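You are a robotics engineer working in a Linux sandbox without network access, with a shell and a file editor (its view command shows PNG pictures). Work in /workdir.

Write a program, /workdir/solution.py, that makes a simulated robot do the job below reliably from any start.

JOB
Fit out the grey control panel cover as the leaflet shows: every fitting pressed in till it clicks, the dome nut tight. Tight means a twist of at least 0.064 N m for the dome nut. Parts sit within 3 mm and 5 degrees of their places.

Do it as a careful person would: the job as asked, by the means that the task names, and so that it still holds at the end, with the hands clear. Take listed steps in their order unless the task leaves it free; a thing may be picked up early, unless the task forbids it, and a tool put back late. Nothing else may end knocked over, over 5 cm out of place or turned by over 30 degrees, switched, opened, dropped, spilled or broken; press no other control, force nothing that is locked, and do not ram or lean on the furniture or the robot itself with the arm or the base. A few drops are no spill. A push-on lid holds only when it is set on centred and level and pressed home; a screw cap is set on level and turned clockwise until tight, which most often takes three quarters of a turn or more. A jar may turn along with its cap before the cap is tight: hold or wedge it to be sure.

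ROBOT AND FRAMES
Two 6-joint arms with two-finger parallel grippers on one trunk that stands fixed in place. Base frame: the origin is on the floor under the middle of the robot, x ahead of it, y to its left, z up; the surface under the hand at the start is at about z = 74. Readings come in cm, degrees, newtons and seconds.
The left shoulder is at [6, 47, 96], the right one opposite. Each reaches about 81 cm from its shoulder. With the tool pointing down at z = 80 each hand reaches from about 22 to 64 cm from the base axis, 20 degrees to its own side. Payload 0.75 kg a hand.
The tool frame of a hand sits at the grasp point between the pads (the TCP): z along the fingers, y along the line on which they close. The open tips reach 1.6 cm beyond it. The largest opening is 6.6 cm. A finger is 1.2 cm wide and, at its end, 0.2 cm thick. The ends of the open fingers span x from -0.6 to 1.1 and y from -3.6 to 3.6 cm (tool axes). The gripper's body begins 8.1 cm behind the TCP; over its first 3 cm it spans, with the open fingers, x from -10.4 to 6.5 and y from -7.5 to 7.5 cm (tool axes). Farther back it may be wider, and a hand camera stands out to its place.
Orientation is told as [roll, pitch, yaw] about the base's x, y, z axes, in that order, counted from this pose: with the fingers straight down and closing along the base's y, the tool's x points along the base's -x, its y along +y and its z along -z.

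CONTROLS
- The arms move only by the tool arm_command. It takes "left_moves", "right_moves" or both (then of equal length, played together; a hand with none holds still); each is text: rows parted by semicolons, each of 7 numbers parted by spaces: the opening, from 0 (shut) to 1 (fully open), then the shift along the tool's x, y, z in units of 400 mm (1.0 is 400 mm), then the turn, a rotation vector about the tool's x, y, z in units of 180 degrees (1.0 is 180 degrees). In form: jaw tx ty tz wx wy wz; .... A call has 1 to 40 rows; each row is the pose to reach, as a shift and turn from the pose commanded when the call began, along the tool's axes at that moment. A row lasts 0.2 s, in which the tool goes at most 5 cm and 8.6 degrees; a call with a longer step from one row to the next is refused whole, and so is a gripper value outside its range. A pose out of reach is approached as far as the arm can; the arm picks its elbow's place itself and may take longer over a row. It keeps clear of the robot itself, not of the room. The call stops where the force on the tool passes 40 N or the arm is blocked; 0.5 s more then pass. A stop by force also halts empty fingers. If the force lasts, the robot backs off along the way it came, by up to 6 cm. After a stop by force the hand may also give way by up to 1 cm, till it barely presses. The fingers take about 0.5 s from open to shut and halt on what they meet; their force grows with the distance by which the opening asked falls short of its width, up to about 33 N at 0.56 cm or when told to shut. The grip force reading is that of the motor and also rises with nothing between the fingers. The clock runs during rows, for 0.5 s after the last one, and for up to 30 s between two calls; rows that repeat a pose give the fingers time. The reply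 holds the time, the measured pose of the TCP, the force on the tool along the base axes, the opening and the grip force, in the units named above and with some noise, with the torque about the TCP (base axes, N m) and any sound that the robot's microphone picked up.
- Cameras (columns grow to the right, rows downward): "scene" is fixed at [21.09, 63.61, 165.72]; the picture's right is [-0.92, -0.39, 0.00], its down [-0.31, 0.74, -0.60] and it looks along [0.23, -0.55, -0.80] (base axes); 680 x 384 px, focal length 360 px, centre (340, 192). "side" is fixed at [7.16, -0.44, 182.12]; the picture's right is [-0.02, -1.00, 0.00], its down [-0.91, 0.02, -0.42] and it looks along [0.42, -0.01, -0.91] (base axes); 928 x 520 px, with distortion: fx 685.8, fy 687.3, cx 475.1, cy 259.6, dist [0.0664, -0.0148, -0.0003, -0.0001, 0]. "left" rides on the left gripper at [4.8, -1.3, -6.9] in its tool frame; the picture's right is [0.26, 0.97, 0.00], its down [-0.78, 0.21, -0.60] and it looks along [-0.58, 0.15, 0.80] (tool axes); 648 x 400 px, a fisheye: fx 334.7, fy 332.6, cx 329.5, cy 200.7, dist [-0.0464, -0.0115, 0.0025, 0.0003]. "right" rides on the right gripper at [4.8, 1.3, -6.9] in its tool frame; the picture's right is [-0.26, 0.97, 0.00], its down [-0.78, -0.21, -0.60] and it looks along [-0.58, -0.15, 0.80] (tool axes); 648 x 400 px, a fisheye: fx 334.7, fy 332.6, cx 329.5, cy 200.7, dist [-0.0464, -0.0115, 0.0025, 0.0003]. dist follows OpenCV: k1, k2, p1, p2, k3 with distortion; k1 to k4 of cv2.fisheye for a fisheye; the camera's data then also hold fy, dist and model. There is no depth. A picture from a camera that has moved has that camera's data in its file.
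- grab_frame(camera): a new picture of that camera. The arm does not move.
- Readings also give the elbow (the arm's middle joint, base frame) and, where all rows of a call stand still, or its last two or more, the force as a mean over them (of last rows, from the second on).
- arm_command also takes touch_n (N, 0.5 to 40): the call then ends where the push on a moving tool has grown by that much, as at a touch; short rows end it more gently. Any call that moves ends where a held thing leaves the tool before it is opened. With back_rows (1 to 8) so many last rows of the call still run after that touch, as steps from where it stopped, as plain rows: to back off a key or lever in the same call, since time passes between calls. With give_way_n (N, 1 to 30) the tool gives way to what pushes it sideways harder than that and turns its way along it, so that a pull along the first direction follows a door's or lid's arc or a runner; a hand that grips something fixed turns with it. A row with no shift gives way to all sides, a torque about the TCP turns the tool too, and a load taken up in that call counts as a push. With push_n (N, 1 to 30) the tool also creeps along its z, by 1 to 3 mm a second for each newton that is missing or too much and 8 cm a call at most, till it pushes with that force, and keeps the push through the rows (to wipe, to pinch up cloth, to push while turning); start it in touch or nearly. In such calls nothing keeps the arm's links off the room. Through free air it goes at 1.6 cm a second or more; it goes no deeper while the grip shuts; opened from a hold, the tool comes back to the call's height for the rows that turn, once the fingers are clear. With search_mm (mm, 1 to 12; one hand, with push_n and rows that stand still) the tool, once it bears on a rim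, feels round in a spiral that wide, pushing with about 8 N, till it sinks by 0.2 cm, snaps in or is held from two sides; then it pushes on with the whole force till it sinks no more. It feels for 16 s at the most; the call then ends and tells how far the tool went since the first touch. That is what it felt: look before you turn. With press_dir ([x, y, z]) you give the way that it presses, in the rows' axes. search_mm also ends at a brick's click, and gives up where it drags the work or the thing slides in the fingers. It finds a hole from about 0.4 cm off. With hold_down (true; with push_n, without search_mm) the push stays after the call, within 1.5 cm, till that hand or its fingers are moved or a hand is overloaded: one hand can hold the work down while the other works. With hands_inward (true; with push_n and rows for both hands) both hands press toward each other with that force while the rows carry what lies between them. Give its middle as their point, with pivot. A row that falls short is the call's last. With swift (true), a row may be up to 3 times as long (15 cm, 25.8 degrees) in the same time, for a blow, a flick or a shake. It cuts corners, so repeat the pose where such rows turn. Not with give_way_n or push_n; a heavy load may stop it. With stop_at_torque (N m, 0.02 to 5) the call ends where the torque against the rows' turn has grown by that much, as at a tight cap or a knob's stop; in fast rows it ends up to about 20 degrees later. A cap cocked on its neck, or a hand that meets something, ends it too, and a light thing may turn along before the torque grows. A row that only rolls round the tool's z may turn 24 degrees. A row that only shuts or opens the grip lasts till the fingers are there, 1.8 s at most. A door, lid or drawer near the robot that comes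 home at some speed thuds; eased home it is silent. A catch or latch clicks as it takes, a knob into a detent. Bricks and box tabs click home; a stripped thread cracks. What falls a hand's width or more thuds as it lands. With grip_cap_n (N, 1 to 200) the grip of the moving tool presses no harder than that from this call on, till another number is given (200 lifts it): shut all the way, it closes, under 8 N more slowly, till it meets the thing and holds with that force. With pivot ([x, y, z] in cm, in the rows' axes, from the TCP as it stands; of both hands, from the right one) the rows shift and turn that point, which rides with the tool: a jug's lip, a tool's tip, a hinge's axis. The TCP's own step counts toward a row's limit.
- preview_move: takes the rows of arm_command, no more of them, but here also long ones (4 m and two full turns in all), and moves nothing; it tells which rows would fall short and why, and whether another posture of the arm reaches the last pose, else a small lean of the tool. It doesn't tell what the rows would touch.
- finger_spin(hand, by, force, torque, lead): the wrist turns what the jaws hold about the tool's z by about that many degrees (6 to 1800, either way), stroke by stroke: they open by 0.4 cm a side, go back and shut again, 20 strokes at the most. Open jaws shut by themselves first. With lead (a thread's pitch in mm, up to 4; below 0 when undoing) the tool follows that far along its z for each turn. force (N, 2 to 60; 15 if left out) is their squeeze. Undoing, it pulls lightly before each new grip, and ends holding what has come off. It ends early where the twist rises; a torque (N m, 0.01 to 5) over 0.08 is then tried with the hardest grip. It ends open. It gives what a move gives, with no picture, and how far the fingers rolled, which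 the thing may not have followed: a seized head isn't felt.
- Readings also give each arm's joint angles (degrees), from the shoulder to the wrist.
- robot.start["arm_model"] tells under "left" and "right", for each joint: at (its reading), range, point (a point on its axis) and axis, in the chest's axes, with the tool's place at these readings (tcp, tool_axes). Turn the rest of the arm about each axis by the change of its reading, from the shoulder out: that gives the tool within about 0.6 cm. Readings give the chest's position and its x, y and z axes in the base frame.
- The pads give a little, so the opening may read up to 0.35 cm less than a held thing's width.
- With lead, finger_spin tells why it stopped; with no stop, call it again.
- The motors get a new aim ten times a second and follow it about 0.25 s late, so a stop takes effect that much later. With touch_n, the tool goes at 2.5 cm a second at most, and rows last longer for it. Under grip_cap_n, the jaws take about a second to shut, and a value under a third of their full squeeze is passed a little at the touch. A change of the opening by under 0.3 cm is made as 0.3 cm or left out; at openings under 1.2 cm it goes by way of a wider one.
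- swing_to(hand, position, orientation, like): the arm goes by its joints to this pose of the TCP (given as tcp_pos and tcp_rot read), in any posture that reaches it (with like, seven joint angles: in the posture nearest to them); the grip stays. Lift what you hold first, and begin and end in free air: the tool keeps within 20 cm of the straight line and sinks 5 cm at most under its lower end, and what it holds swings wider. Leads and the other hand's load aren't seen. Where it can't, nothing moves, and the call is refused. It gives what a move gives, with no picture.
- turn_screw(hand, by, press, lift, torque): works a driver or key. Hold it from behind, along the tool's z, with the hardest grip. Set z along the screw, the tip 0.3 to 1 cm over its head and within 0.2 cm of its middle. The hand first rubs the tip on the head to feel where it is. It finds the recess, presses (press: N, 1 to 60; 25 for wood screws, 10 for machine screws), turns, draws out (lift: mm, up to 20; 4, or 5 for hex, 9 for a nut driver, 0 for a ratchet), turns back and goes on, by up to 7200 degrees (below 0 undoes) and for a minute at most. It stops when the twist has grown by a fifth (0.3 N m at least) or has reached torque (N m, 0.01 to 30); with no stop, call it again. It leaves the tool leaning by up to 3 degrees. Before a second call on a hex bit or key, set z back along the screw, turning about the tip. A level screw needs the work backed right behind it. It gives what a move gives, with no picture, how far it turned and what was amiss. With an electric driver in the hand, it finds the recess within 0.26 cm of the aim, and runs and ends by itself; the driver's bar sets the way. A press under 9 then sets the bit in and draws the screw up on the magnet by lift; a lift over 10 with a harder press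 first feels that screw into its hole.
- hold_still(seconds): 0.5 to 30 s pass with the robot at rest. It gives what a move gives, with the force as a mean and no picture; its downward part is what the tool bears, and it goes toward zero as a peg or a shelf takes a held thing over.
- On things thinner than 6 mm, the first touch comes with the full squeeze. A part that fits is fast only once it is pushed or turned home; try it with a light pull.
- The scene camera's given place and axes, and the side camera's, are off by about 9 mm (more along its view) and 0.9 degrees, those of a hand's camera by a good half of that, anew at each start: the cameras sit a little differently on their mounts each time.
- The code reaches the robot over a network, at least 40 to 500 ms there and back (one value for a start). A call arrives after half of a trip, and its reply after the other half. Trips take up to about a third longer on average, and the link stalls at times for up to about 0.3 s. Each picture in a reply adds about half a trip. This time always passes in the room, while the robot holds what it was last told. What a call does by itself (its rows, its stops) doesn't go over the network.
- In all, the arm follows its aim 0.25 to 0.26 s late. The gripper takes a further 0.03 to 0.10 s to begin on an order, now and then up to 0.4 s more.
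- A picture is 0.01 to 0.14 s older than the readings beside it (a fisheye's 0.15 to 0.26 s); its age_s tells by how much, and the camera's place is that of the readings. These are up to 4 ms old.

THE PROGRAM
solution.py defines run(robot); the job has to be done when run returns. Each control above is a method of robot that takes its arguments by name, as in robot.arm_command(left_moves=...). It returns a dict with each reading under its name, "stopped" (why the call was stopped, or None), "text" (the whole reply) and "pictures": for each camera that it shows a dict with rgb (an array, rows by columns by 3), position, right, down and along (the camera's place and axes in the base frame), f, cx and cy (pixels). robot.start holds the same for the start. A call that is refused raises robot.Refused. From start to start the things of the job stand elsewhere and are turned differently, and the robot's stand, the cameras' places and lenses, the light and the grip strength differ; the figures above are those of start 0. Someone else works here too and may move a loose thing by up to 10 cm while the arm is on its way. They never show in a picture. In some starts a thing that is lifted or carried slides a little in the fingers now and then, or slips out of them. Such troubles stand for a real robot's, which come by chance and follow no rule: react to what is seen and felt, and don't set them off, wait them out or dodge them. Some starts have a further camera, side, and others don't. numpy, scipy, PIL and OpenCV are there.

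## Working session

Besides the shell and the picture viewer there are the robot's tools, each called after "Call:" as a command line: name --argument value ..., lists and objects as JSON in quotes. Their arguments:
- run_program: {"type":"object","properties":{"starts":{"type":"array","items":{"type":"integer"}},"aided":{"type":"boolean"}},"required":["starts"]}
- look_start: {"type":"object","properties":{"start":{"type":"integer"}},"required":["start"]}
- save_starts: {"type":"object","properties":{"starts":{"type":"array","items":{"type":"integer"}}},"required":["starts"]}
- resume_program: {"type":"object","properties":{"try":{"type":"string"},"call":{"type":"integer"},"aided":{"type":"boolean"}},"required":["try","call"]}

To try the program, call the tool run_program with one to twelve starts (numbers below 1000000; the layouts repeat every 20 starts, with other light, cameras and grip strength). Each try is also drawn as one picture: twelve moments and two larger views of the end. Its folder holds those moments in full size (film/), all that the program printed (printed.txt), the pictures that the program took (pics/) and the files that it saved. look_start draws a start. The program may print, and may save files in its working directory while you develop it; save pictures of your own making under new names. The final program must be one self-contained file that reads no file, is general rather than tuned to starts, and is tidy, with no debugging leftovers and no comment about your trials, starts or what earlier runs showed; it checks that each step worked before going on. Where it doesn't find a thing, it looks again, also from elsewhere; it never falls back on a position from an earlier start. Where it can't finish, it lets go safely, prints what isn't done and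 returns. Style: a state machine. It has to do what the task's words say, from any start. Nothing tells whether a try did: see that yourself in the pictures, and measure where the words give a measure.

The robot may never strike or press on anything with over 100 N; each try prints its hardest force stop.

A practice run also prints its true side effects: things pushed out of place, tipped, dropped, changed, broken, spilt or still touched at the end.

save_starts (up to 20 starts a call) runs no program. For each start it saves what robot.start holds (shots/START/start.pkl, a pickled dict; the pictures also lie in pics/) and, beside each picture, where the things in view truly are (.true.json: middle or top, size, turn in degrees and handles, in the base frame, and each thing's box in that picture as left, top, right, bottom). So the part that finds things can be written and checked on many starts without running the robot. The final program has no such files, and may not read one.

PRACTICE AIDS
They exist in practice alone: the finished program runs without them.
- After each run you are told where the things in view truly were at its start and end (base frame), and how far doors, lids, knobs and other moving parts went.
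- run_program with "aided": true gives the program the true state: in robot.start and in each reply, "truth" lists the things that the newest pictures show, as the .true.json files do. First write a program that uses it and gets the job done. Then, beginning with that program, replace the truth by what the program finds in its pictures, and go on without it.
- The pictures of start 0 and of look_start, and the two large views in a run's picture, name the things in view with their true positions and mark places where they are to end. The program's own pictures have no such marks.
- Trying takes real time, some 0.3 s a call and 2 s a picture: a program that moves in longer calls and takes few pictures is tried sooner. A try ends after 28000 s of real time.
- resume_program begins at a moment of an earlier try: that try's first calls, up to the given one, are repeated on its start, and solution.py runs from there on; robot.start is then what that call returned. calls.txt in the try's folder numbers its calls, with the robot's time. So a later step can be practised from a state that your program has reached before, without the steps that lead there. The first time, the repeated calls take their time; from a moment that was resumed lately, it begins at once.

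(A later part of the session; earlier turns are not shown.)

```bash
cd /workdir && cat src/c_vision.py src/d_arms.py
```

```text
# ------------------------------------------------------------------ vision
# A body is a list of convex patches with a pose in the camera's frame. Its
# outlines are drawn, the matching colour steps are sought across them in the
# picture, and the pose is bent until both agree.

HIDDEN = -1                                  # label of pixels that tell nothing


class Picture:
    def __init__(self, data):
        self.data = data
        self.rgb = data["rgb"].astype(np.float32)
        self.height, self.width = self.rgb.shape[:2]
        axes = np.column_stack([data["right"], data["down"], data["along"]])
        self.pose = frame(Rotation.from_matrix(axes).as_matrix(), data["position"])
        self.fisheye = data.get("model") == "fisheye"
        self.focal = np.array([data["f"], data.get("fy", data["f"])])
        self.centre = np.array([data["cx"], data["cy"]]) - 0.5
        self.gain = np.ones(3)               # colour cast and exposure
        self._blurred = {}

    def blurred(self, sigma):
        if sigma not in self._blurred:
            self._blurred[sigma] = cv2.GaussianBlur(self.rgb, (0, 0), sigma)
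        return self._blurred[sigma]

    def project(self, points):
        """Pixels of points given in the camera's frame."""
        xy, z = points[..., :2], points[..., 2]
        k = self.data.get("dist")
        if self.fisheye:
            r = np.maximum(np.hypot(xy[..., 0], xy[..., 1]), 1e-9)
            a = np.minimum(np.arctan2(r, z), 1.9)
            a2 = a * a
            xy = xy * (a * (1 + a2 * (k[0] + a2 * (k[1] + a2 * (k[2] + a2 * k[3])))) / r)[..., None]
        else:
            xy = xy / np.maximum(z, 1.0)[..., None]
            if k is not None:
                r2 = np.minimum((xy * xy).sum(-1), 1.5)
                xy = xy * (1 + r2 * (k[0] + r2 * (k[1] + r2 * k[4])))[..., None]
        return self.centre + self.focal * xy

    def hidden(self, masks):
        """The pixels under the masks: polygons, each with a margin (px)."""
        covered = np.zeros((self.height, self.width), np.uint8)
        for polygon, margin in masks:
            polygon = np.round(polygon * 8).astype(np.int32)
            cv2.fillPoly(covered, [polygon], 1, shift=3)
            cv2.polylines(covered, [polygon], True, 1, 2 * margin + 1, shift=3)
        return covered > 0

    def inside(self, pixels, margin=3):
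        ok = ((pixels >= margin) & (pixels <= (self.width - 1 - margin, self.height - 1 - margin))).all(-1)
        if self.fisheye:
            ok &= np.linalg.norm(pixels - self.centre, axis=-1) < 0.98 * self.focal[0]
        return ok


def sample(image, pixels):
    pixels = pixels.astype(np.float32)
    return cv2.remap(image, pixels[..., 0], pixels[..., 1], cv2.INTER_LINEAR,
                     borderMode=cv2.BORDER_REPLICATE)


def outline(points, eye, spacing):
    """Points along the outline of a convex patch as seen from the eye, with
    the two corners and the fraction that each is interpolated from."""
    rays = points - eye
    flat = rays[:, :2] / np.maximum(np.abs(rays[:, 2:]), 0.05)
    first = cv2.convexHull(flat.astype(np.float32), returnPoints=False)[:, 0]
    second = np.roll(first, -1)
    unit = rays / np.linalg.norm(rays, axis=1)[:, None]
    count = np.ceil(np.linalg.norm(unit[second] - unit[first], axis=1) / spacing).astype(int).clip(1)
    side = np.repeat(np.arange(len(first)), count)
    fraction = (np.arange(len(side)) - (np.cumsum(count) - count)[side]) / count[side]
    return first[side], second[side], fraction


class Drawing:
    """The bodies as the camera should see them: a label for each pixel and
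    points along each visible edge. Later bodies cover earlier ones."""

    def __init__(self, picture, bodies, masks=(), spacing=5.0):
        self.picture, self.labels = picture, np.zeros((picture.height, picture.width), np.int16)
        self.patches, self.owners = [Patch(None, "table")], [-1]
        rims = []
        for index, (patches, pose) in enumerate(bodies):
            eye = inverse(pose)[:3, 3]
            for patch in patches:
                label, fills = len(self.patches), []
                self.patches.append(patch)
                self.owners.append(index)
                for number, points in enumerate(patch.shapes):
                    i, j, f = outline(points, eye, spacing / picture.focal[0])
                    rim = points[i] + (points[j] - points[i]) * f[:, None]
                    pixels = picture.project(apply(pose, rim))
                    fills.append(np.round(pixels * 8).astype(np.int32))
                    rims.append((label, rim, pixels, np.column_stack([np.full(len(i), number), i, j, f])))
                self._fill(fills, label)
        self.labels[picture.hidden(masks)] = HIDDEN
        self._find_edges(rims)

    def _fill(self, polygons, label):
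        """Paints where all the polygons overlap: a bore shows its depth only
        where both of its ends line up."""
        if len(polygons) == 1:
            cv2.fillPoly(self.labels, polygons, label, shift=3)
            return
        count = np.zeros(self.labels.shape, np.uint8)
        for polygon in polygons:
            count += cv2.fillPoly(np.zeros_like(count), [polygon], 1, shift=3)
        self.labels[count == len(polygons)] = label

    def label_at(self, pixels):
        at = np.round(pixels).astype(int)
        return self.labels[at[:, 1].clip(0, self.picture.height - 1), at[:, 0].clip(0, self.picture.width - 1)]

    def _find_edges(self, rims):
        label = np.concatenate([np.full(len(r[1]), r[0]) for r in rims])
        start = np.concatenate([r[2] for r in rims])
        along = np.concatenate([np.roll(r[2], -1, 0) - r[2] for r in rims])
        middle = np.concatenate([(r[1] + np.roll(r[1], -1, 0)) / 2 for r in rims])
        centre = np.concatenate([np.broadcast_to(r[2].mean(0), r[2].shape) for r in rims])
        source = np.concatenate([r[3] for r in rims])
        pixels = start + along / 2
        length = np.linalg.norm(along, axis=1)
        normal = along[:, ::-1] * (1, -1) / np.maximum(length, 1e-6)[:, None]
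        normal *= np.sign(((pixels - centre) * normal).sum(1))[:, None]
        inner, outer = self.label_at(pixels - 1.7 * normal), self.label_at(pixels + 1.7 * normal)
        colours = np.array([COLOURS[p.colour] for p in self.patches], float)
        step = colours[label] - colours[outer]
        trust = np.array([p.trust for p in self.patches])[label] * np.minimum(length / 5.0, 1.0)
        keep = ((inner == label) & (outer != label) & (outer != HIDDEN) & (outer < label) & (trust > 0)
                & (self.label_at(pixels + 4 * normal) != HIDDEN)
                & (np.linalg.norm(step, axis=1) > 28) & self.picture.inside(pixels))
        self.points, self.pixels, self.normal = middle[keep], pixels[keep], normal[keep]
        self.label, self.step, self.trust = label[keep], step[keep], trust[keep]
        self.owner = np.array(self.owners)[self.label]
        self.source, self.outer = source[keep], outer[keep]

    def seek(self, reach):
        """How far outward of each edge point the picture shows the expected
        colour step (px), and how clearly (0 to 1)."""
        offsets = np.arange(-reach - 2, reach + 2.01, 0.5)
        if not len(self.pixels):
            return np.zeros(0), np.zeros(0)
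        line = self.pixels[:, None] + offsets[None, :, None] * self.normal[:, None]
        values = sample(self.picture.blurred(0.6), line) / self.picture.gain
        size = np.linalg.norm(self.step, axis=1)[:, None]
        change = values[:, :-4] - values[:, 4:]
        slope = np.einsum("nkc,nc->nk", change, self.step / size)
        agree = slope / (np.linalg.norm(change, axis=2) + 3.0)
        score = np.clip(slope / size, 0, None) * np.clip(agree, 0, 1) ** 2
        offsets = offsets[2:-2]
        peak = (score[:, 1:-1] >= score[:, :-2]) & (score[:, 1:-1] > score[:, 2:])
        merit = np.minimum(score[:, 1:-1], 0.5) * peak * (1 - 0.5 * (offsets[1:-1] / (reach + 1)) ** 2)
        best = merit.argmax(1) + 1
        rows = np.arange(len(best))
        a, b, c = score[rows, best - 1], score[rows, best], score[rows, best + 1]
        found = offsets[best] + 0.25 * np.clip((a - c) / np.minimum(a - 2 * b + c, -1e-6), -1, 1)
        clarity = np.clip((b - 0.06) / 0.2, 0, 1) * (merit[rows, best - 1] > 0)
        return found, clarity

    def search(self, pivot, spread):
        """The twist about the pivot that lays the chosen edges best on the
        picture. Each small group of edge points scores every shift nearby;
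        twists drawn at random, ever nearer the best, collect those scores."""
        index = np.flatnonzero(self.chosen)
        index = index[::1 + len(index) // 450]
        cell = np.floor(self.pixels[index] / 70).astype(int) @ (1, 100)
        _, group = np.unique(cell, return_inverse=True)
        member = (group == np.arange(group.max() + 1)[:, None]).astype(np.float32)
        middles = member @ self.seen[index] / member.sum(1)[:, None]
        across = [pixel_jacobian(self.picture, middles, np.array(d, float), pivot) for d in ((1, 0), (0, 1))]
        size_px = np.median(np.linalg.norm(np.hstack(across) * np.tile(spread, 2), axis=1))
        pitch = 2 if size_px < 12 else 3 if size_px < 30 else 4
        half = int(np.clip(2.2 * size_px / pitch, 5, 22))
        image = self.picture.blurred(0.7 * pitch) / self.picture.gain.astype(np.float32)
        dx, dy = (cv2.Sobel(image, cv2.CV_32F, *d, scale=-0.125) for d in ((1, 0), (0, 1)))
        grid = np.arange(-half, half + 1) * pitch
        at = self.pixels[index, None] + np.stack(np.meshgrid(grid, grid), -1).reshape(-1, 2)
        normal, step = self.normal[index].astype(np.float32), self.step[index].astype(np.float32)
        change = sample(dx, at) * normal[:, 0, None, None] + sample(dy, at) * normal[:, 1, None, None]
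        size = np.linalg.norm(step, axis=1)[:, None]
        slope = np.einsum("nkc,nc->nk", change, step / size)
        agree = np.clip(slope / (np.sqrt((change * change).sum(2)) + 0.6), 0, 1)
        score = np.clip(slope / size * pitch / 0.25, 0, 1) * agree ** 2 * self.picture.inside(at, 0)
        maps = ((member * self.trust[index]) @ score).reshape(-1, len(grid), len(grid)).astype(np.float32)
        rng = np.random.default_rng(0)
        best, rows = np.zeros((1, 6)), np.arange(len(maps))
        for blur, scatter, count in ((1.6, 1.0, 30000), (1.0, 0.35, 15000), (0.6, 0.15, 6000), (0.3, 0.06, 3000)):
            soft = np.pad([cv2.GaussianBlur(m, (0, 0), blur) for m in maps], ((0, 0), (1, 1), (1, 1)))
            twists = np.vstack([best, best[rng.integers(len(best), size=count)]
                                + rng.normal(size=(count, 6)) * scatter * np.asarray(spread)])
            u, v = ((twists @ j.T / pitch + half + 1.5).astype(int).clip(0, 2 * half + 2) for j in across)
            total = soft[rows, v, u].sum(1) * (1 - 0.008 * ((twists / spread) ** 2).sum(1))
            best = twists[np.argsort(-total)[:40]]
        return best[0]

    def measure_gain(self):
        """Sets the picture's colour gain from its large, plain faces."""
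        labels = self.labels[::6, ::6]
        plain = np.array([p.colour in ("cover", "board") for p in self.patches] + [False])[labels]
        if plain.sum() > 40:
            colours = np.array([COLOURS[p.colour] for p in self.patches], float)
            ratio = self.picture.rgb[::6, ::6][plain] / colours[labels[plain]]
            self.picture.gain = np.clip(np.median(ratio, axis=0), 0.4, 1.6)


def pixel_jacobian(picture, points, normal, pivot):
    """How far each point moves along its normal (px) for a small twist about
    the pivot frame; the points and the pivot are in the camera's frame."""
    base = picture.project(points)
    slope = np.stack([((picture.project(points + 1e-3 * axis) - base) * normal).sum(1) * 1e3
                      for axis in pivot[:3, :3].T], 1)
    local = apply(inverse(pivot), points)
    return np.hstack([slope, np.cross(local, slope) * math.pi / 180])


def fit(picture, bodies, moving, pivot, spread, masks=(), reaches=(10, 5, 3, 2), coarse=False):
    """Moves the bodies numbered in `moving` as one until they match the picture.

    `spread` is how far they are thought to be off, as a twist about `pivot`.
    Returns the motion (camera frame), the covariance of that twist and
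    the final drawing, whose `score` is the share of their edges that was confirmed.
    """
    motion, weight = np.eye(4), np.diag(1 / np.asarray(spread, float) ** 2)
    information = weight

    def draw():
        moved = [(p, motion @ pose if i in moving else pose) for i, (p, pose) in enumerate(bodies)]
        result = Drawing(picture, moved, masks)
        result.chosen = np.isin(result.owner, moving)
        poses = np.array([pose for _, pose in moved])[result.owner]
        result.seen = np.einsum("nij,nj->ni", poses[:, :3, :3], result.points) + poses[:, :3, 3]
        return result

    def solve(jacobian, offset, trust, scale):
        prior = to_twist(inverse(pivot) @ motion @ pivot)
        twist = np.zeros(6)
        for soften in (4.0, 2.0, 1.0, 1.0):
            w = trust / (1 + ((offset - jacobian @ twist) / (scale * soften)) ** 2) ** 2
            normal_matrix = (jacobian.T * w) @ jacobian / 4.0 + weight
            twist = np.linalg.solve(normal_matrix, (jacobian.T * w) @ offset / 4.0 - weight @ prior)
        return pivot @ from_twist(prior + twist) @ inverse(pivot), normal_matrix

    drawing = draw()
    drawing.measure_gain()
    if coarse and drawing.chosen.sum() > 8:
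        motion = pivot @ from_twist(drawing.search(pivot, spread)) @ inverse(pivot)
        drawing = draw()
        drawing.measure_gain()
    for reach in reaches:
        use = drawing.chosen
        if use.sum() > 5:
            offset, clarity = drawing.seek(reach)
            jacobian = pixel_jacobian(picture, drawing.seen[use], drawing.normal[use], pivot)
            motion, information = solve(jacobian, offset[use], (drawing.trust * clarity)[use], 0.7 + 0.25 * reach)
            drawing = draw()
    drawing.offset, drawing.clarity = drawing.seek(3)
    drawing.matched = (np.abs(drawing.offset) < 1.6) & (drawing.clarity > 0.3)
    trust = drawing.trust * drawing.chosen
    drawing.score = (trust * drawing.matched).sum() / (trust.sum() + 1.0)
    return motion, np.linalg.inv(information), drawing


def silhouettes(picture, patches, pose, margin):
    """Masks that hide a body, given in the camera's frame, from a fit."""
    masks = []
    for patch in patches:
        points = apply(pose, patch.shapes[0])
        i, j, f = outline(points, np.zeros(3), 0.03)
        masks.append((picture.project(points[i] + (points[j] - points[i]) * f[:, None]), margin))
    return masks


def tint(rgb):
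    """Hue and brightness, scaled so that a step of 1 is a clear difference."""
    rgb = np.maximum(rgb, 0) + 6.0
    total = rgb.sum(-1, keepdims=True)
    return np.concatenate([rgb / total / 0.05, np.log(total) / 0.45], -1).astype(np.float32)


class TopView:
    """A picture laid on a level plane: rows run along x and columns along y."""

    def __init__(self, picture, camera, height, masks=(), pitch=0.4, x=(20, 90), y=(-60, 65)):
        self.corner, self.pitch = np.array([x[0], y[0]], float), pitch
        xs, ys = np.meshgrid(np.arange(*x, pitch), np.arange(*y, pitch), indexing="ij")
        points = apply(inverse(camera), np.stack([xs, ys, np.full_like(xs, height)], -1))
        pixels = picture.project(points)
        hidden = picture.hidden(masks).astype(np.float32)
        self.valid = picture.inside(pixels) & (points[..., 2] > 1) & (sample(hidden, pixels) == 0)
        self.rgb = sample(picture.blurred(1.0), pixels)
        green = self.valid & (self.rgb[..., 1] > 1.04 * self.rgb[..., [0, 2]].max(-1))
        if green.sum() > 50:
            self.rgb /= np.median(self.rgb[green], axis=0) / COLOURS["table"]

    def find(self, patches, yaws, radius=26.0):
        """Where a body's colours match best: x, y, yaw."""
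        half = int(radius / self.pitch)
        names = sorted({p.colour for p in patches if "side" not in p.colour})
        seen = tint(self.rgb)
        evidence = [(np.exp(-0.5 * ((seen - tint(np.array(COLOURS[n]))) ** 2).sum(-1) / 1.7) - 0.3) * self.valid
                    for n in names]
        size = [cv2.getOptimalDFTSize(n + 2 * half) for n in self.valid.shape]
        spectra = [np.fft.rfft2(e, size) for e in evidence]
        best = (-np.inf,)
        for yaw in yaws:
            labels = np.full((2 * half + 1,) * 2, -1, np.int16)
            for patch in patches:
                if patch.colour in names:
                    flat = half - apply(level(0, 0, 0, yaw), patch.shapes[0])[:, 1::-1] / self.pitch
                    hull = cv2.convexHull(np.round(flat * 8).astype(np.int32))
                    cv2.fillPoly(labels, [hull], names.index(patch.colour), shift=3)
            areas = [labels == i for i in range(len(names))]
            total = sum(s * np.fft.rfft2(a / math.sqrt(a.sum() + 20), size) for s, a in zip(spectra, areas))
            score = np.fft.irfft2(total, size)[half:half + self.valid.shape[0], half:half + self.valid.shape[1]]
            at = np.unravel_index(score.argmax(), score.shape)
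            best = max(best, (score[at], *(self.corner + self.pitch * np.array(at)), yaw))
        return best[1:]
# -------------------------------------------------------------------- arms

FULL_OPENING = 6.59
CRUISE = 85.5                                # height of the fingertips on their way
SAG = np.array([0.0, -0.35, -0.15, 0.0, 0.0, 0.0])       # how far a motor's aim leads its joint at rest
PLAY = np.array([0.1, 0.85, 0.5, 0.15, 0.25, 0.15])      # and by how much more while it moves
STIFFNESS = np.array([43.0, 265.0, 227.0, 10.4, 37.0, 10.4])     # of the joints, N m per radian


class Survey:
    """A Kalman filter over the zero errors of the joints and over the places
    (x, y, z, yaw) of the two boards and the cover."""

    ZEROS = {"left": slice(0, 6), "right": slice(6, 12)}
    PLACES = {"left": slice(12, 16), "right": slice(16, 20), "cover": slice(20, 24)}
    NOISE = np.array([0.1, 0.1, 0.1, 0.3, 0.3, 0.3])

    def __init__(self):
        self.state = np.zeros(24)
        self.covariance = np.diag(np.r_[np.tile([1.5, 1.2, 1.5, 3.0, 3.0, 2.0], 2), np.ones(12)] ** 2)

    def zero(self, side):
        return self.state[self.ZEROS[side]]

    def place(self, name):
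        return level(*self.state[self.PLACES[name]])

    def locate(self, name, place, spread):
        """Forgets where a thing was and starts again from a rough place."""
        slot = self.PLACES[name]
        self.state[slot] = place
        self.covariance[slot, :] = self.covariance[:, slot] = 0.0
        self.covariance[slot, slot] = np.diag(np.square(spread))

    def _mismatch(self, state, arm, name, seen):
        """The twist about the fingertips from where a thing should be to where it was seen."""
        hand = forward(arm.side, arm.joints + state[self.ZEROS[arm.side]])
        pivot = shift(*apply(hand, FINGERTIP))
        return to_twist(inverse(pivot) @ hand @ seen @ inverse(level(*state[self.PLACES[name]])) @ pivot)

    def _slope(self, state, arm, name, seen):
        base, slope = self._mismatch(state, arm, name, seen), np.zeros((6, 24))
        for i in np.r_[self.ZEROS[arm.side], self.PLACES[name]]:
            slope[:, i] = (self._mismatch(state + 1e-4 * np.eye(24)[i], arm, name, seen) - base) / 1e-4
        return base, slope

    def spread(self, arm, name):
        """How far a thing may be seen off its place, as a twist about the fingertips."""
        _, slope = self._slope(self.state, arm, name, inverse(arm.pose) @ self.place(name))
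        return np.sqrt(np.diag(slope @ self.covariance @ slope.T) + self.NOISE ** 2)

    def update(self, arm, name, seen, covariance):
        state = self.state
        for _ in range(3):
            mismatch, slope = self._slope(state, arm, name, seen)
            total = slope @ self.covariance @ slope.T + covariance + np.diag(self.NOISE ** 2)
            gain = self.covariance @ slope.T @ np.linalg.inv(total)
            state = self.state - gain @ (mismatch + slope @ (self.state - state))
        self.state, self.covariance = state, self.covariance - gain @ total @ gain.T


class Arm:
    """One arm. Goals are true poses: the joints' zero errors and their
    friction are allowed for on the way to the motors."""

    def __init__(self, robot, side, survey):
        self.robot, self.side, self.survey = robot, side, survey
        self.read(robot.start)
        self.aim, self.slack = self.joints + SAG, np.zeros(6)
        self.jaw = min(self.opening, FULL_OPENING)
        self.mount = None                    # the tool's pose in its camera's frame

    def read(self, reply):
        axes = Rotation.from_euler("xyz", reply[self.side + "_tcp_rot"], degrees=True).as_matrix() @ DOWN
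        self.reading = frame(axes, reply[self.side + "_tcp_pos"])
        self.joints = backward(self.side, self.reading)
        self.opening = reply[self.side + "_gripper_width"]
        self.force = np.array(reply.get(self.side + "_mean force", reply[self.side + "_ft_force"]))

    @property
    def pose(self):
        return forward(self.side, self.joints + self.survey.zero(self.side))

    @property
    def tip(self):
        return apply(self.pose, FINGERTIP)

    def joints_for(self, pose):
        return backward(self.side, pose) - self.survey.zero(self.side)

    def send(self, aims, **options):
        """Plays the motors' aims as rows, with more rows where a step is too long."""
        path = [(self.aim, forward(self.side, self.aim))]
        for aim in aims:
            start = path[-1][0]
            step = to_twist(inverse(path[-1][1]) @ forward(self.side, aim))
            count = 1 + int(max(np.linalg.norm(step[:3]) / 4.5, np.linalg.norm(step[3:]) / 7.8))
            path += [(q, forward(self.side, q)) for q in np.linspace(start, aim, count + 1)[1:]]
        for first in range(0, len(path) - 1, 40):
            base, rows = inverse(path[first][1]), []
            for self.aim, pose in path[first + 1:first + 41]:
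                twist = to_twist(base @ pose) / (40, 40, 40, 180, 180, 180)
                rows.append(" ".join(f"{value:.6f}" for value in (self.jaw / FULL_OPENING, *twist)))
            reply = self.robot.arm_command(**{self.side + "_moves": ";".join(rows)}, **options)
            self.read(reply)
            if reply["stopped"] or "push_n" in options:
                self.aim = self.joints + SAG + PLAY * self.slack
                break
        return reply

    def follow(self, path, **options):
        """Moves through a list of joint readings, leading each joint by its friction."""
        before, previous, aims = self.joints, self.joints, []
        for q in path:
            self.slack = np.clip(self.slack + (q - previous) / (0.03 + 0.1 * PLAY), -1, 1)
            aims.append(q + SAG + PLAY * self.slack)
            previous = q
        reply = self.send(aims + aims[-1:], **options)
        lead = self.aim - self.joints - SAG
        stuck = np.abs(self.joints - before) < 0.1
        self.slack = np.where(stuck, np.clip(lead / PLAY, -1, 1), self.slack)
        far = np.abs(self.joints - before).max() > 8
        self.aim = self.aim - (0.8 if far else 0.4) * (lead - PLAY * self.slack)
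        return reply

    def line(self, start, goal, step):
        distance = np.linalg.norm(to_twist(inverse(start) @ goal) * (1, 1, 1, 0.4, 0.4, 0.4))
        return [self.joints_for(between(start, goal, f)) for f in np.linspace(0, 1, 2 + int(distance / step))[1:]]

    def move(self, goal, step=1.0, **options):
        """Goes straight to a pose."""
        return self.follow(self.line(self.pose, goal, step), **options)

    def settle(self, goal, sideways, upward, tries=4):
        """Goes straight to a pose, and again until the fingertips are that near it."""
        for _ in range(tries):
            self.move(goal)
            miss = self.tip - apply(goal, FINGERTIP)
            if np.hypot(*miss[:2]) < sideways and abs(miss[2]) < upward:
                return True
        return False

    def travel(self, goal, height=CRUISE, path=()):
        """Rises, swings over by the joints and comes down on the goal from above."""
        start = forward(self.side, path[-1] + self.survey.zero(self.side)) if len(path) else self.pose
        low, high = (apply(p, FINGERTIP)[2] for p in (start, goal))
        up, over = shift(z=max(height - low, 0.0)) @ start, shift(z=max(height - high, 1.0)) @ goal
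        a, b = backward(self.side, up), backward(self.side, over)
        count = 3 + int(max(np.linalg.norm(up[:3, 3] - over[:3, 3]) / 3.2, np.abs(b - a).max() / 6.0))
        swing = [forward(self.side, a + (b - a) * (f - 0.1 * math.sin(2 * math.pi * f)))
                 for f in np.linspace(0, 1, count + 1)[1:]]
        swing = [self.joints_for(shift(z=max(height - apply(p, FINGERTIP)[2], 0.0)) @ p) for p in swing]
        return self.follow(list(path) + self.line(start, up, 2.0) + swing + self.line(over, goal, 1.5))

    def grip(self, opening, rows=2, **options):
        self.jaw = min(opening, FULL_OPENING)
        return self.send([self.aim] * rows, **options)

    def yielding(self, force):
        """How far the joints give, in degrees, when the fingertips push with a force (N)."""
        lever = tip_jacobian(self.side, self.joints) * 0.573
        return np.degrees(lever.T @ force / STIFFNESS)
```

```bash
cd /workdir && cat src/e_kit.py src/f_bench.py; cat exp.py rec.py lib.py solution.py
```

```text
# ---------------------------------------------------------------- fittings

# Half sizes where the fingers take a fitting (one for a round one), its height and the length of its peg.
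Size = namedtuple("Size", "half height peg")
SIZES = {
    "rivet": Size((0.775,), 0.95, 1.3), "grommet": Size((1.345,), 0.98, 0.9), "collar": Size((2.185,), 0.88, 0.8),
    "red lamp": Size((0.95,), 1.65, 1.2), "yellow lamp": Size((0.95,), 1.65, 1.2),
    "green lamp": Size((0.95,), 1.65, 1.2), "stop button": Size((1.585,), 1.8, 1.0),
    "key": Size((1.165, 1.55), 1.28, 1.3), "gland": Size((1.27, 1.27), 1.82, 1.2),
    "grille": Size((2.0, 2.77), 0.93, 1.0), "bezel": Size((2.775, 4.48), 0.955, 1.0),
    "window": Size((2.075, 3.75), 0.9, 1.0), "nut": Size((1.37, 1.19), 1.8, 0.0),
}
STANDS_ON = {"nut": "gland", "stop button": "collar", "window": "bezel"}
SEAT_HEIGHT = {"nut": 0.92, "stop button": 0.88, "window": 0.955}


class Fitting:
    def __init__(self, step, kind, board, pocket, hole):
        self.step, self.kind, self.size, self.looks = step, kind, SIZES[kind], LOOKS[kind]
        self.carrier, self.pose = board, shift(*pocket)      # what it is on, and where on that
        self.seat = shift(*hole, SEAT_HEIGHT.get(kind, 0.0))
        self.round = len(self.size.half) == 1
        self.done = False


# The hand's heading and lean in the fitting's frame, where its tips are, how wide the thing is there, a cost.
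Grasp = namedtuple("Grasp", "heading lean tip width cost")


def grasps(part):
    """The ways to take an upright fitting. A round one may be turned at will."""
    half = part.size.half
    for lean in range(-20, 41, 5):
        height = 0.2 + 0.5 * abs(math.sin(math.radians(lean))) + (0.35 if part.kind == "stop button" else 0.0)
        if part.round:
            yield Grasp(0, lean, (0, 0, height), 2 * half[0], 0.0)
        elif part.kind == "nut":
            for heading in range(0, 360, 60):
                yield Grasp(heading, lean, (0, 0, height), 2 * half[1], (lean / 3) ** 2)
        else:
            for heading, across in ((0, 1), (90, 0), (180, 1), (270, 0)):
                if half[across] < 2.9:
                    yield Grasp(heading, lean, (0, 0, height), 2 * half[across], 0.3 * half[across])


def hand_on(pose, grasp):
    return pose @ leaning(grasp.heading, grasp.lean, grasp.tip)


def strain(side, pose):
    """How awkward a tool pose is for an arm; infinite beyond its reach."""
    q, reach = backward(side, pose), stretch(side, pose)
    if reach > 59.6 or q[4] < 12 or abs(q[5]) > 163 or abs(q[3]) > 110:
        return math.inf
    outward, lever, _ = turn(2, -q[0]) @ pose[:3, 2] * HAND
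    lean = math.degrees(math.acos(-pose[2, 2]))
    return ((max(reach - 55, 0) / 2) ** 2 + (max(25 - q[4], 0) / 8) ** 2 + (lever / 5) ** 2 + (lean / 20) ** 2
            + (min(outward, 0) / 3) ** 2)


def turns(part):
    """The turns about its own axis that leave a fitting as it was."""
    period = 10 if part.round else {"gland": 90, "nut": 60}.get(part.kind, 360)
    return [level(0, 0, 0, yaw) for yaw in range(0, 360, period)]


Plan = namedtuple("Plan", "cost side grasp source target")


def plan_move(part, sides, source, target):
    """The easiest arm and grasp to take a fitting from one pose to another.
    `source` and `target` of the plan are the turns to give those poses."""
    best = Plan(math.inf, None, None, None, None)
    for side in sides:
        for grasp in grasps(part):
            ends = []
            for pose, choices in ((source, turns(part) if part.round else [np.eye(4)]), (target, turns(part))):
                hands = [hand_on(pose @ choice, grasp) for choice in choices]
                ends.append([(cost, backward(side, hand)[5], choice) for hand, choice in zip(hands, choices)
                             if (cost := strain(side, hand)) < 30])
            for first, second in itertools.product(*ends):
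                cost = grasp.cost + 0.6 * first[0] + second[0] + (abs(first[1] - second[1]) + abs(first[1])) / 200
                if cost < best.cost:
                    best = Plan(cost, side, grasp, first[2], second[2])
    return best
# --------------------------------------------------------------- the bench

TABLE, BOARD_TOP, COVER_TOP = 74.0, 76.2, 79.3
OUTWARD = {"left": 1, "right": -1}


class View:
    """A picture from a hand's camera, with that hand's fingers masked."""

    def __init__(self, robot, arm):
        self.picture = Picture(robot.grab_frame(camera=arm.side)["pictures"][arm.side])
        self.arm, self.hand = arm, arm.pose
        self.masks = [] if arm.mount is None else silhouettes(self.picture, fingers(arm.opening), arm.mount, 3)

    @property
    def camera(self):
        return self.hand @ inverse(self.arm.mount)


class Bench:
    """What is known of the work: where the boards, the cover and the fittings are."""

    def __init__(self, robot):
        self.robot, self.survey = robot, Survey()
        self.arms = {side: Arm(robot, side, self.survey) for side in ("left", "right")}
        self.parts = [Fitting(*entry) for entry in KIT]

    def on(self, carrier):
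        return [part for part in self.parts if part.carrier == carrier]

    def bodies(self, carrier, eye):
        """A board or the cover and the fittings on it, the farthest from the eye first."""
        base = BOARDS.get(carrier) or COVER + [
            Patch([apply(part.seat, HOLES[part.kind])], "dark") for part in self.parts if part.kind in HOLES]
        parts = sorted(self.on(carrier), key=lambda p: -round(math.dist(p.pose[:2, 3], eye[:2])))
        return [(base, np.eye(4))] + [(part.looks, part.pose) for part in parts], parts

    def calibrate(self, view):
        """Finds how the camera sits on its hand from the outlines of the fingers."""
        arm, best = view.arm, (0.0, None)
        given = inverse(view.picture.pose) @ arm.reading
        for depth in (0.0, 0.8, -0.8, 1.6, -1.6):
            guess = shift(z=depth) @ given
            motion, _, drawing = fit(view.picture, [(fingers(arm.opening), guess)], [0], np.eye(4),
                                     (0.4, 0.4, 0.6, 0.4, 0.4, 0.4), reaches=(14, 10, 7, 5, 3, 2), coarse=True)
            best = max(best, (drawing.score, motion @ guess), key=lambda entry: entry[0])
            if best[0] > 0.85:
                break
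        if best[0] > 0.7:
            arm.mount = best[1]
            view.masks = silhouettes(view.picture, fingers(arm.opening), arm.mount, 3)
        return best[0] > 0.7

    def search(self, view, carrier):
        """Seeks a board or the cover anywhere in a picture, and notes its rough place."""
        if carrier == "cover":
            height, x, y, yaws = COVER_TOP, (30, 72), (-25, 35), range(-20, 21, 5)
        else:
            height, x, y, yaws = BOARD_TOP, (20, 90), sorted((0, 70 * OUTWARD[carrier])), range(-60, 61, 5)
        bodies, _ = self.bodies(carrier, np.zeros(3))
        top = TopView(view.picture, view.camera, height, view.masks, x=x, y=y)
        x, y, yaw = top.find([p for patches, pose in bodies for p in placed(patches, pose)], yaws)
        return level(x, y, height, yaw)

    def measure(self, view, carrier, guess=None, masks=()):
        """The pose of a board or the cover as this view shows it, or None.
        The survey learns from it. A guess stands for a thing that is not yet known."""
        arm, to_camera = view.arm, inverse(view.camera)
        if guess is None:
            pose, spread = self.survey.place(carrier), 1.5 * self.survey.spread(arm, carrier)
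            pivot = shift(*apply(view.hand, FINGERTIP))
        else:
            pose, spread = guess, np.array([1.0, 1.0, 1.2, 3.0, 3.0, 3.0])
            pivot = shift(*apply(guess, (-7, 6 * OUTWARD[carrier], 0) if carrier in BOARDS else (0, 0, 0)))
        bodies, _ = self.bodies(carrier, apply(inverse(pose), view.camera[:3, 3]))
        bodies = [(patches, to_camera @ pose @ own) for patches, own in bodies]
        for coarse in (spread[:3].max() > 0.3, True):
            motion, covariance, drawing = fit(view.picture, bodies, range(len(bodies)), to_camera @ pivot, spread,
                                              list(view.masks) + list(masks), coarse=coarse)
            view.drawing = drawing
            if drawing.score > 0.6:
                break
            spread = np.maximum(2 * spread, (0.6, 0.6, 0.6, 1.5, 1.5, 1.5))
        else:
            return None
        seen = inverse(arm.mount) @ motion @ to_camera @ pose
        if guess is not None:
            self.survey.locate(carrier, (*guess[:3, 3], yaw_of(guess)), (5.0, 5.0, 0.3, 10.0))
            arms = np.cross(pivot[:3, 3] - apply(view.hand, FINGERTIP), np.eye(3)).T * math.pi / 180
            carry = np.block([[np.eye(3), arms], [np.zeros((3, 3)), np.eye(3)]])
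            covariance = carry @ covariance @ carry.T
        self.survey.update(arm, carrier, seen, covariance)
        view.hand = arm.pose
        return view.hand @ seen

    def refine(self, view, part, base, spread, coarse=False):
        """Fits one fitting alone, on a board or the cover whose pose is known.
        Returns its pose and how well it matched."""
        to_camera = inverse(view.camera)
        bodies, parts = self.bodies(part.carrier, apply(inverse(base), view.camera[:3, 3]))
        bodies = [(patches, to_camera @ base @ own) for patches, own in bodies]
        index = 1 + parts.index(part)
        motion, _, view.drawing = fit(view.picture, bodies, [index], bodies[index][1], spread, view.masks,
                                      reaches=(6, 4, 3, 2), coarse=coarse)
        return view.camera @ motion @ bodies[index][1], view.drawing.score

    def in_hand(self, view, part, cover, spread):
        """Fits the held fitting, with the cover behind it. Returns its pose in the hand and how well it matched."""
        to_camera = inverse(view.camera)
        bodies, _ = self.bodies("cover", apply(inverse(cover), view.camera[:3, 3]))
        bodies = [(patches, to_camera @ cover @ own) for patches, own in bodies]
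        bodies.append((part.looks, view.arm.mount @ part.pose))
        pivot = view.arm.mount @ shift(*FINGERTIP)
        motion, _, view.drawing = fit(view.picture, bodies, [len(bodies) - 1], pivot, spread, view.masks,
                                      reaches=(8, 5, 3, 2), coarse=True)
        return inverse(view.arm.mount) @ motion @ bodies[-1][1], view.drawing.score
from rec import *
def begin(R):
    b=Bench(R)
    for side,arm in b.arms.items():
        o=OUTWARD[side]
        arm.travel(leaning(0,0,(44,o*30+4,98)) if False else leaning(180,-5,(48,o*28+5,100)),height=100)
    for side,arm in b.arms.items():
        v=View(R,arm); R.say('cal',b.calibrate(v),to_twist(arm.mount@inverse(inverse(v.picture.pose)@arm.reading)))
        for c in (side,'cover'):
            g=b.search(v,c); p=b.measure(v,c,g if (c==side or side=='left') else None); R.show(v,c)
            R.say(side,c,'guess',g[:3,3],yaw_of(g),'score %.2f'%v.drawing.score,None if p is None else (p[:3,3],yaw_of(p),tilt_of(p)),b.survey.state)
    return b
def pick(R,b,part,plan=None):
    S=b.survey
    plan=plan or plan_move(part,('left','right'),S.place(part.carrier)@part.pose,S.place('cover')@part.seat); arm=b.arms[plan.side]; g=plan.grasp
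    R.say('PICK',part.kind,plan.side,g)
    arm.jaw=min(g.width+1.4,FULL_OPENING)
    hover=part.size.height+0.8
    arm.travel(shift(z=hover)@hand_on(S.place(part.carrier)@part.pose@plan.source,g))
    for k in range(3):
        v=View(R,arm); base=b.measure(v,part.carrier); R.show(v,'board'); sc=v.drawing.score
        pose,score=b.refine(v,part,base,(.1,.1,.01,.1,.1,1e-3 if part.round else 2)); R.show(v,'part')
        goal=hand_on(pose@plan.source,g); miss=to_twist(inverse(shift(*arm.tip))@arm.pose@inverse(shift(z=hover)@goal)@shift(*arm.tip))
        R.say('score %.2f %.2f'%(sc,score),'local',to_twist(inverse(base@part.pose)@pose),'vs survey',to_twist(inverse(S.place(part.carrier)@part.pose)@pose),'miss',miss)
        if np.abs(miss[:3]).max()<.6 and np.abs(miss[3:]).max()<2.5: break
        arm.move(shift(z=hover)@goal)
    if np.hypot(*miss[:2])>.25: arm.move(shift(z=hover-.4)@goal)
    ok=arm.settle(goal,.15,.12,3); R.say('settled',ok,arm.tip-apply(goal,FINGERTIP))
    before=arm.pose
    arm.grip(0); R.say('opening',arm.opening,'want',g.width,'moved',arm.tip-apply(before,FINGERTIP))
    held=inverse(arm.pose)@pose@plan.source
    part.carrier=plan.side+' hand'; part.pose=held
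    return plan,arm
def carry(R,b,part,plan,arm,gap=.6):
    S=b.survey
    lift=arm.line(arm.pose,shift(z=part.size.peg+.6)@arm.pose,.5)
    up=shift(z=part.size.peg+gap)
    arm.travel(up@S.place('cover')@part.seat@plan.target@inverse(part.pose),path=lift)
    return aim(R,b,part,plan,arm,gap)
def aim(R,b,part,plan,arm,gap=.6):
    up=shift(z=part.size.peg+gap)
    v=View(R,arm); cover=b.measure(v,'cover',masks=silhouettes(v.picture,part.looks,arm.mount@part.pose,10)); R.show(v,'cover'); sc=v.drawing.score
    held,score=b.in_hand(v,part,cover,(.15,.1,.15,1.5,2,1.5)); R.show(v,'held')
    R.say('cover %.2f held %.2f'%(sc,score),'slid',to_twist(inverse(part.pose)@held),'vs survey',to_twist(inverse(b.survey.place('cover')@part.seat)@cover@part.seat))
    part.pose=held
    seat=cover@part.seat@plan.target
    R.say('off',to_twist(inverse(up@cover@part.seat)@arm.pose@held@inverse(plan.target)))
    return seat
def rel(arm,part,plan,seat): return to_twist(plan.target@inverse(seat)@arm.pose@part.pose@inverse(plan.target))
def insert(R,b,part,plan,arm,seat,tries=6):
    peg=part.size.peg
    at=lambda z: shift(z=z)@seat@inverse(part.pose)
    for k in range(tries):
        r=rel(arm,part,plan,seat)
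        if k or np.hypot(*r[:2])>.15 or np.abs(r[3:]).max()>1.5:
            if k: arm.move(shift(z=.6)@arm.pose,.3)
            arm.move(at(peg+.35)); R.say('above',rel(arm,part,plan,seat))
        path=arm.line(arm.pose,at(peg+.15),.3)+arm.line(at(peg+.15),at(peg-.6),.15)
        arm.follow(path); r=rel(arm,part,plan,seat); R.say('landed',r,'depth %.2f'%(peg-r[2]))
        if peg-r[2]>.3: return True
    return False
def press(R,b,part,plan,arm,seat,forces=(8,16,24,30)):
    goal=seat@inverse(part.pose)
    rep=arm.move(goal,.2); R.say('home',rel(arm,part,plan,seat))
    a0=arm.aim.copy(); q0=arm.joints.copy(); prev=0
    for F in forces:
        if 'click' in rep['text']: break
        rep=arm.send([a0+arm.yielding((0,0,-f)) for f in (prev+(F-prev)/2,F,F,F)]); prev=F
        R.say('F',F,rel(arm,part,plan,seat),'dq',arm.joints-q0,'lead',arm.aim-arm.joints,'T',rep[arm.side+'_wrist_torque'])
    click='click' in rep['text']
    if prev: arm.send([a0+arm.yielding((0,0,-prev/2)),a0,a0])
    return click
def release(R,b,part,plan,arm,seat):
    arm.grip(plan.grasp.width+1.0); part.carrier='cover'; part.pose=part.seat
    arm.move(shift(z=part.size.height+.8)@arm.pose)
    v=View(R,arm); cover=b.measure(v,'cover'); pose,sc=b.refine(v,part,cover,(.1,.1,.3,2,2,1e-3 if part.round else 2),True); R.show(v,'seated')
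    R.say('seated %.2f'%sc,to_twist(inverse(cover@part.seat)@pose))
def park(b,side): b.arms[side].travel(leaning(180+(-15 if side=='left' else 15),0,(40,OUTWARD[side]*36,90)))
def show(R,b,part,arm,tag,first=True):
    o=OUTWARD[arm.side]; other=b.arms['right' if o>0 else 'left']
    lift=arm.line(arm.pose,shift(z=part.size.peg+.6)@arm.pose,.5)
    H=leaning(180-o*50,-20,(40,o*2,92)); arm.travel(H,path=lift,height=90)
    P=(arm.pose@part.pose)[:3,3]; az=o*55; d=np.array([math.cos(math.radians(az)),math.sin(math.radians(az)),0])
    other.jaw=FULL_OPENING
    other.travel(leaning(180+az,-45,P-d*(5.5+max(part.size.half))+(0,0,-2.0)),height=88)
    v=View(R,other); pickle.dump((v.picture.data,inverse(v.camera)@arm.pose@part.pose,part.kind,inverse(v.camera)@arm.pose,arm.opening),open('show_%s.pkl'%tag,'wb'))
    other.move(shift(*(-d*8))@other.pose,3); park(b,other.side)
# development recorder
from lib import *
import os, traceback
class Rec:
    def __init__(s,robot,base=0):
        s._r=robot; s.start=robot.start; s.Refused=robot.Refused; s.n=base; s.f=open('dev.txt','a',buffering=1); s.t=robot.start['time_s']; s.w0=time.time(); s.hist=[]
    def say(s,*a): print('   ',*a,file=s.f)
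    def __getattr__(s,name):
        if name.startswith('_'): raise AttributeError(name)
        def call(**kw):
            rep=getattr(s._r,name)(**kw); s.n+=1
            s.t=rep.get('time_s',s.t)
            opts={k:v for k,v in kw.items() if not k.endswith('_moves')}
            line='#%d t=%.1f w=%.0f %s %s'%(s.n,s.t,time.time()-s.w0,name,opts or '')
            hs=[k[:-6] for k in kw if k.endswith('_moves')]+([kw['hand']] if 'hand' in kw else [])
            for h in hs:
                line+=' %s rows %d p%s F%s w%.2f g%.0f'%(h[0],kw.get(h+'_moves','').count(';')+1,rep[h+'_tcp_pos'],rep.get(h+'_mean force',rep[h+'_ft_force']),rep[h+'_gripper_width'],rep[h+'_grasp_force'])
            if rep.get('stopped'): line+=' STOP '+str(rep['stopped'])
            if name!='grab_frame':
                for l in rep['text'].split('\n'):
                    if l.strip() and not l.startswith(('left_','right_','time_s','chest','left joints','right joints')): line+='\n      >> '+l[:300]
            print(line,file=s.f)
            s.hist.append((s.n,name,kw,{k:v for k,v in rep.items() if k!='pictures'}))
            return rep
        return call
    def show(s,view,tag): 
        os.makedirs('ov',exist_ok=True); cv2.imwrite('ov/%03d_%s.jpg'%(s.n,tag),overlay(view.drawing,1.5),[1,88])
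    def keep(s,obj,tag=''):
        os.makedirs('st',exist_ok=True)
        class P(pickle.Pickler):
            def persistent_id(self,o): return 'robot' if o is s else None
        with open('st/%03d%s.pkl'%(s.n,tag),'wb') as f: P(f).dump(obj)
    def load(s,path):
        class U(pickle.Unpickler):
            def persistent_load(self,i): return s
        s.n=int(os.path.basename(path)[:-4].split('_')[0])
        return U(open(path,'rb')).load()
    def close(s): pickle.dump(s.hist,open('hist.pkl','wb'))
import itertools, math, numpy as np, cv2, glob, pickle, json, time, sys
from collections import namedtuple
from scipy.spatial.transform import Rotation
np.set_printoptions(precision=2,suppress=True,linewidth=200)
for _f in sorted(glob.glob('/workdir/src/[a-z]_*.py')): exec(compile(open(_f).read(),_f,'exec'))
from mont import mont
def overlay(dr,scale=1.5):
    im=cv2.resize(dr.picture.data['rgb'][:,:,::-1],None,fx=scale,fy=scale,interpolation=cv2.INTER_CUBIC).copy()
    m=getattr(dr,'matched',np.ones(len(dr.pixels),bool))
    for p,ok in zip(dr.pixels,m): cv2.circle(im,tuple(np.round(((p+.5)*scale-.5)*8).astype(int)),8,(0,255,0) if ok else (0,0,255),-1,cv2.LINE_AA,3)
    return im
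import sys; sys.path.insert(0,'/workdir')
from exp import *
def run(robot):
    R=Rec(robot)
    try:
        b,part,plan=R.load('/workdir/runs/006_start0/st/009.pkl'); arm=b.arms[plan.side]; arm.read(robot.start)
        for n in (1,0,4):
            if n!=1: part=b.parts[n]; plan,arm=pick(R,b,part); R.keep((b,part,plan))
            if n==4: show(R,b,part,arm,str(n))
            seat=carry(R,b,part,plan,arm); R.keep((b,part,plan,seat))
            if not insert(R,b,part,plan,arm,seat): break
            R.keep((b,part,plan,seat))
            press(R,b,part,plan,arm,seat); release(R,b,part,plan,arm,seat); R.keep(b)
    except Exception: R.say(traceback.format_exc()); print('failed')
    R.close()
```

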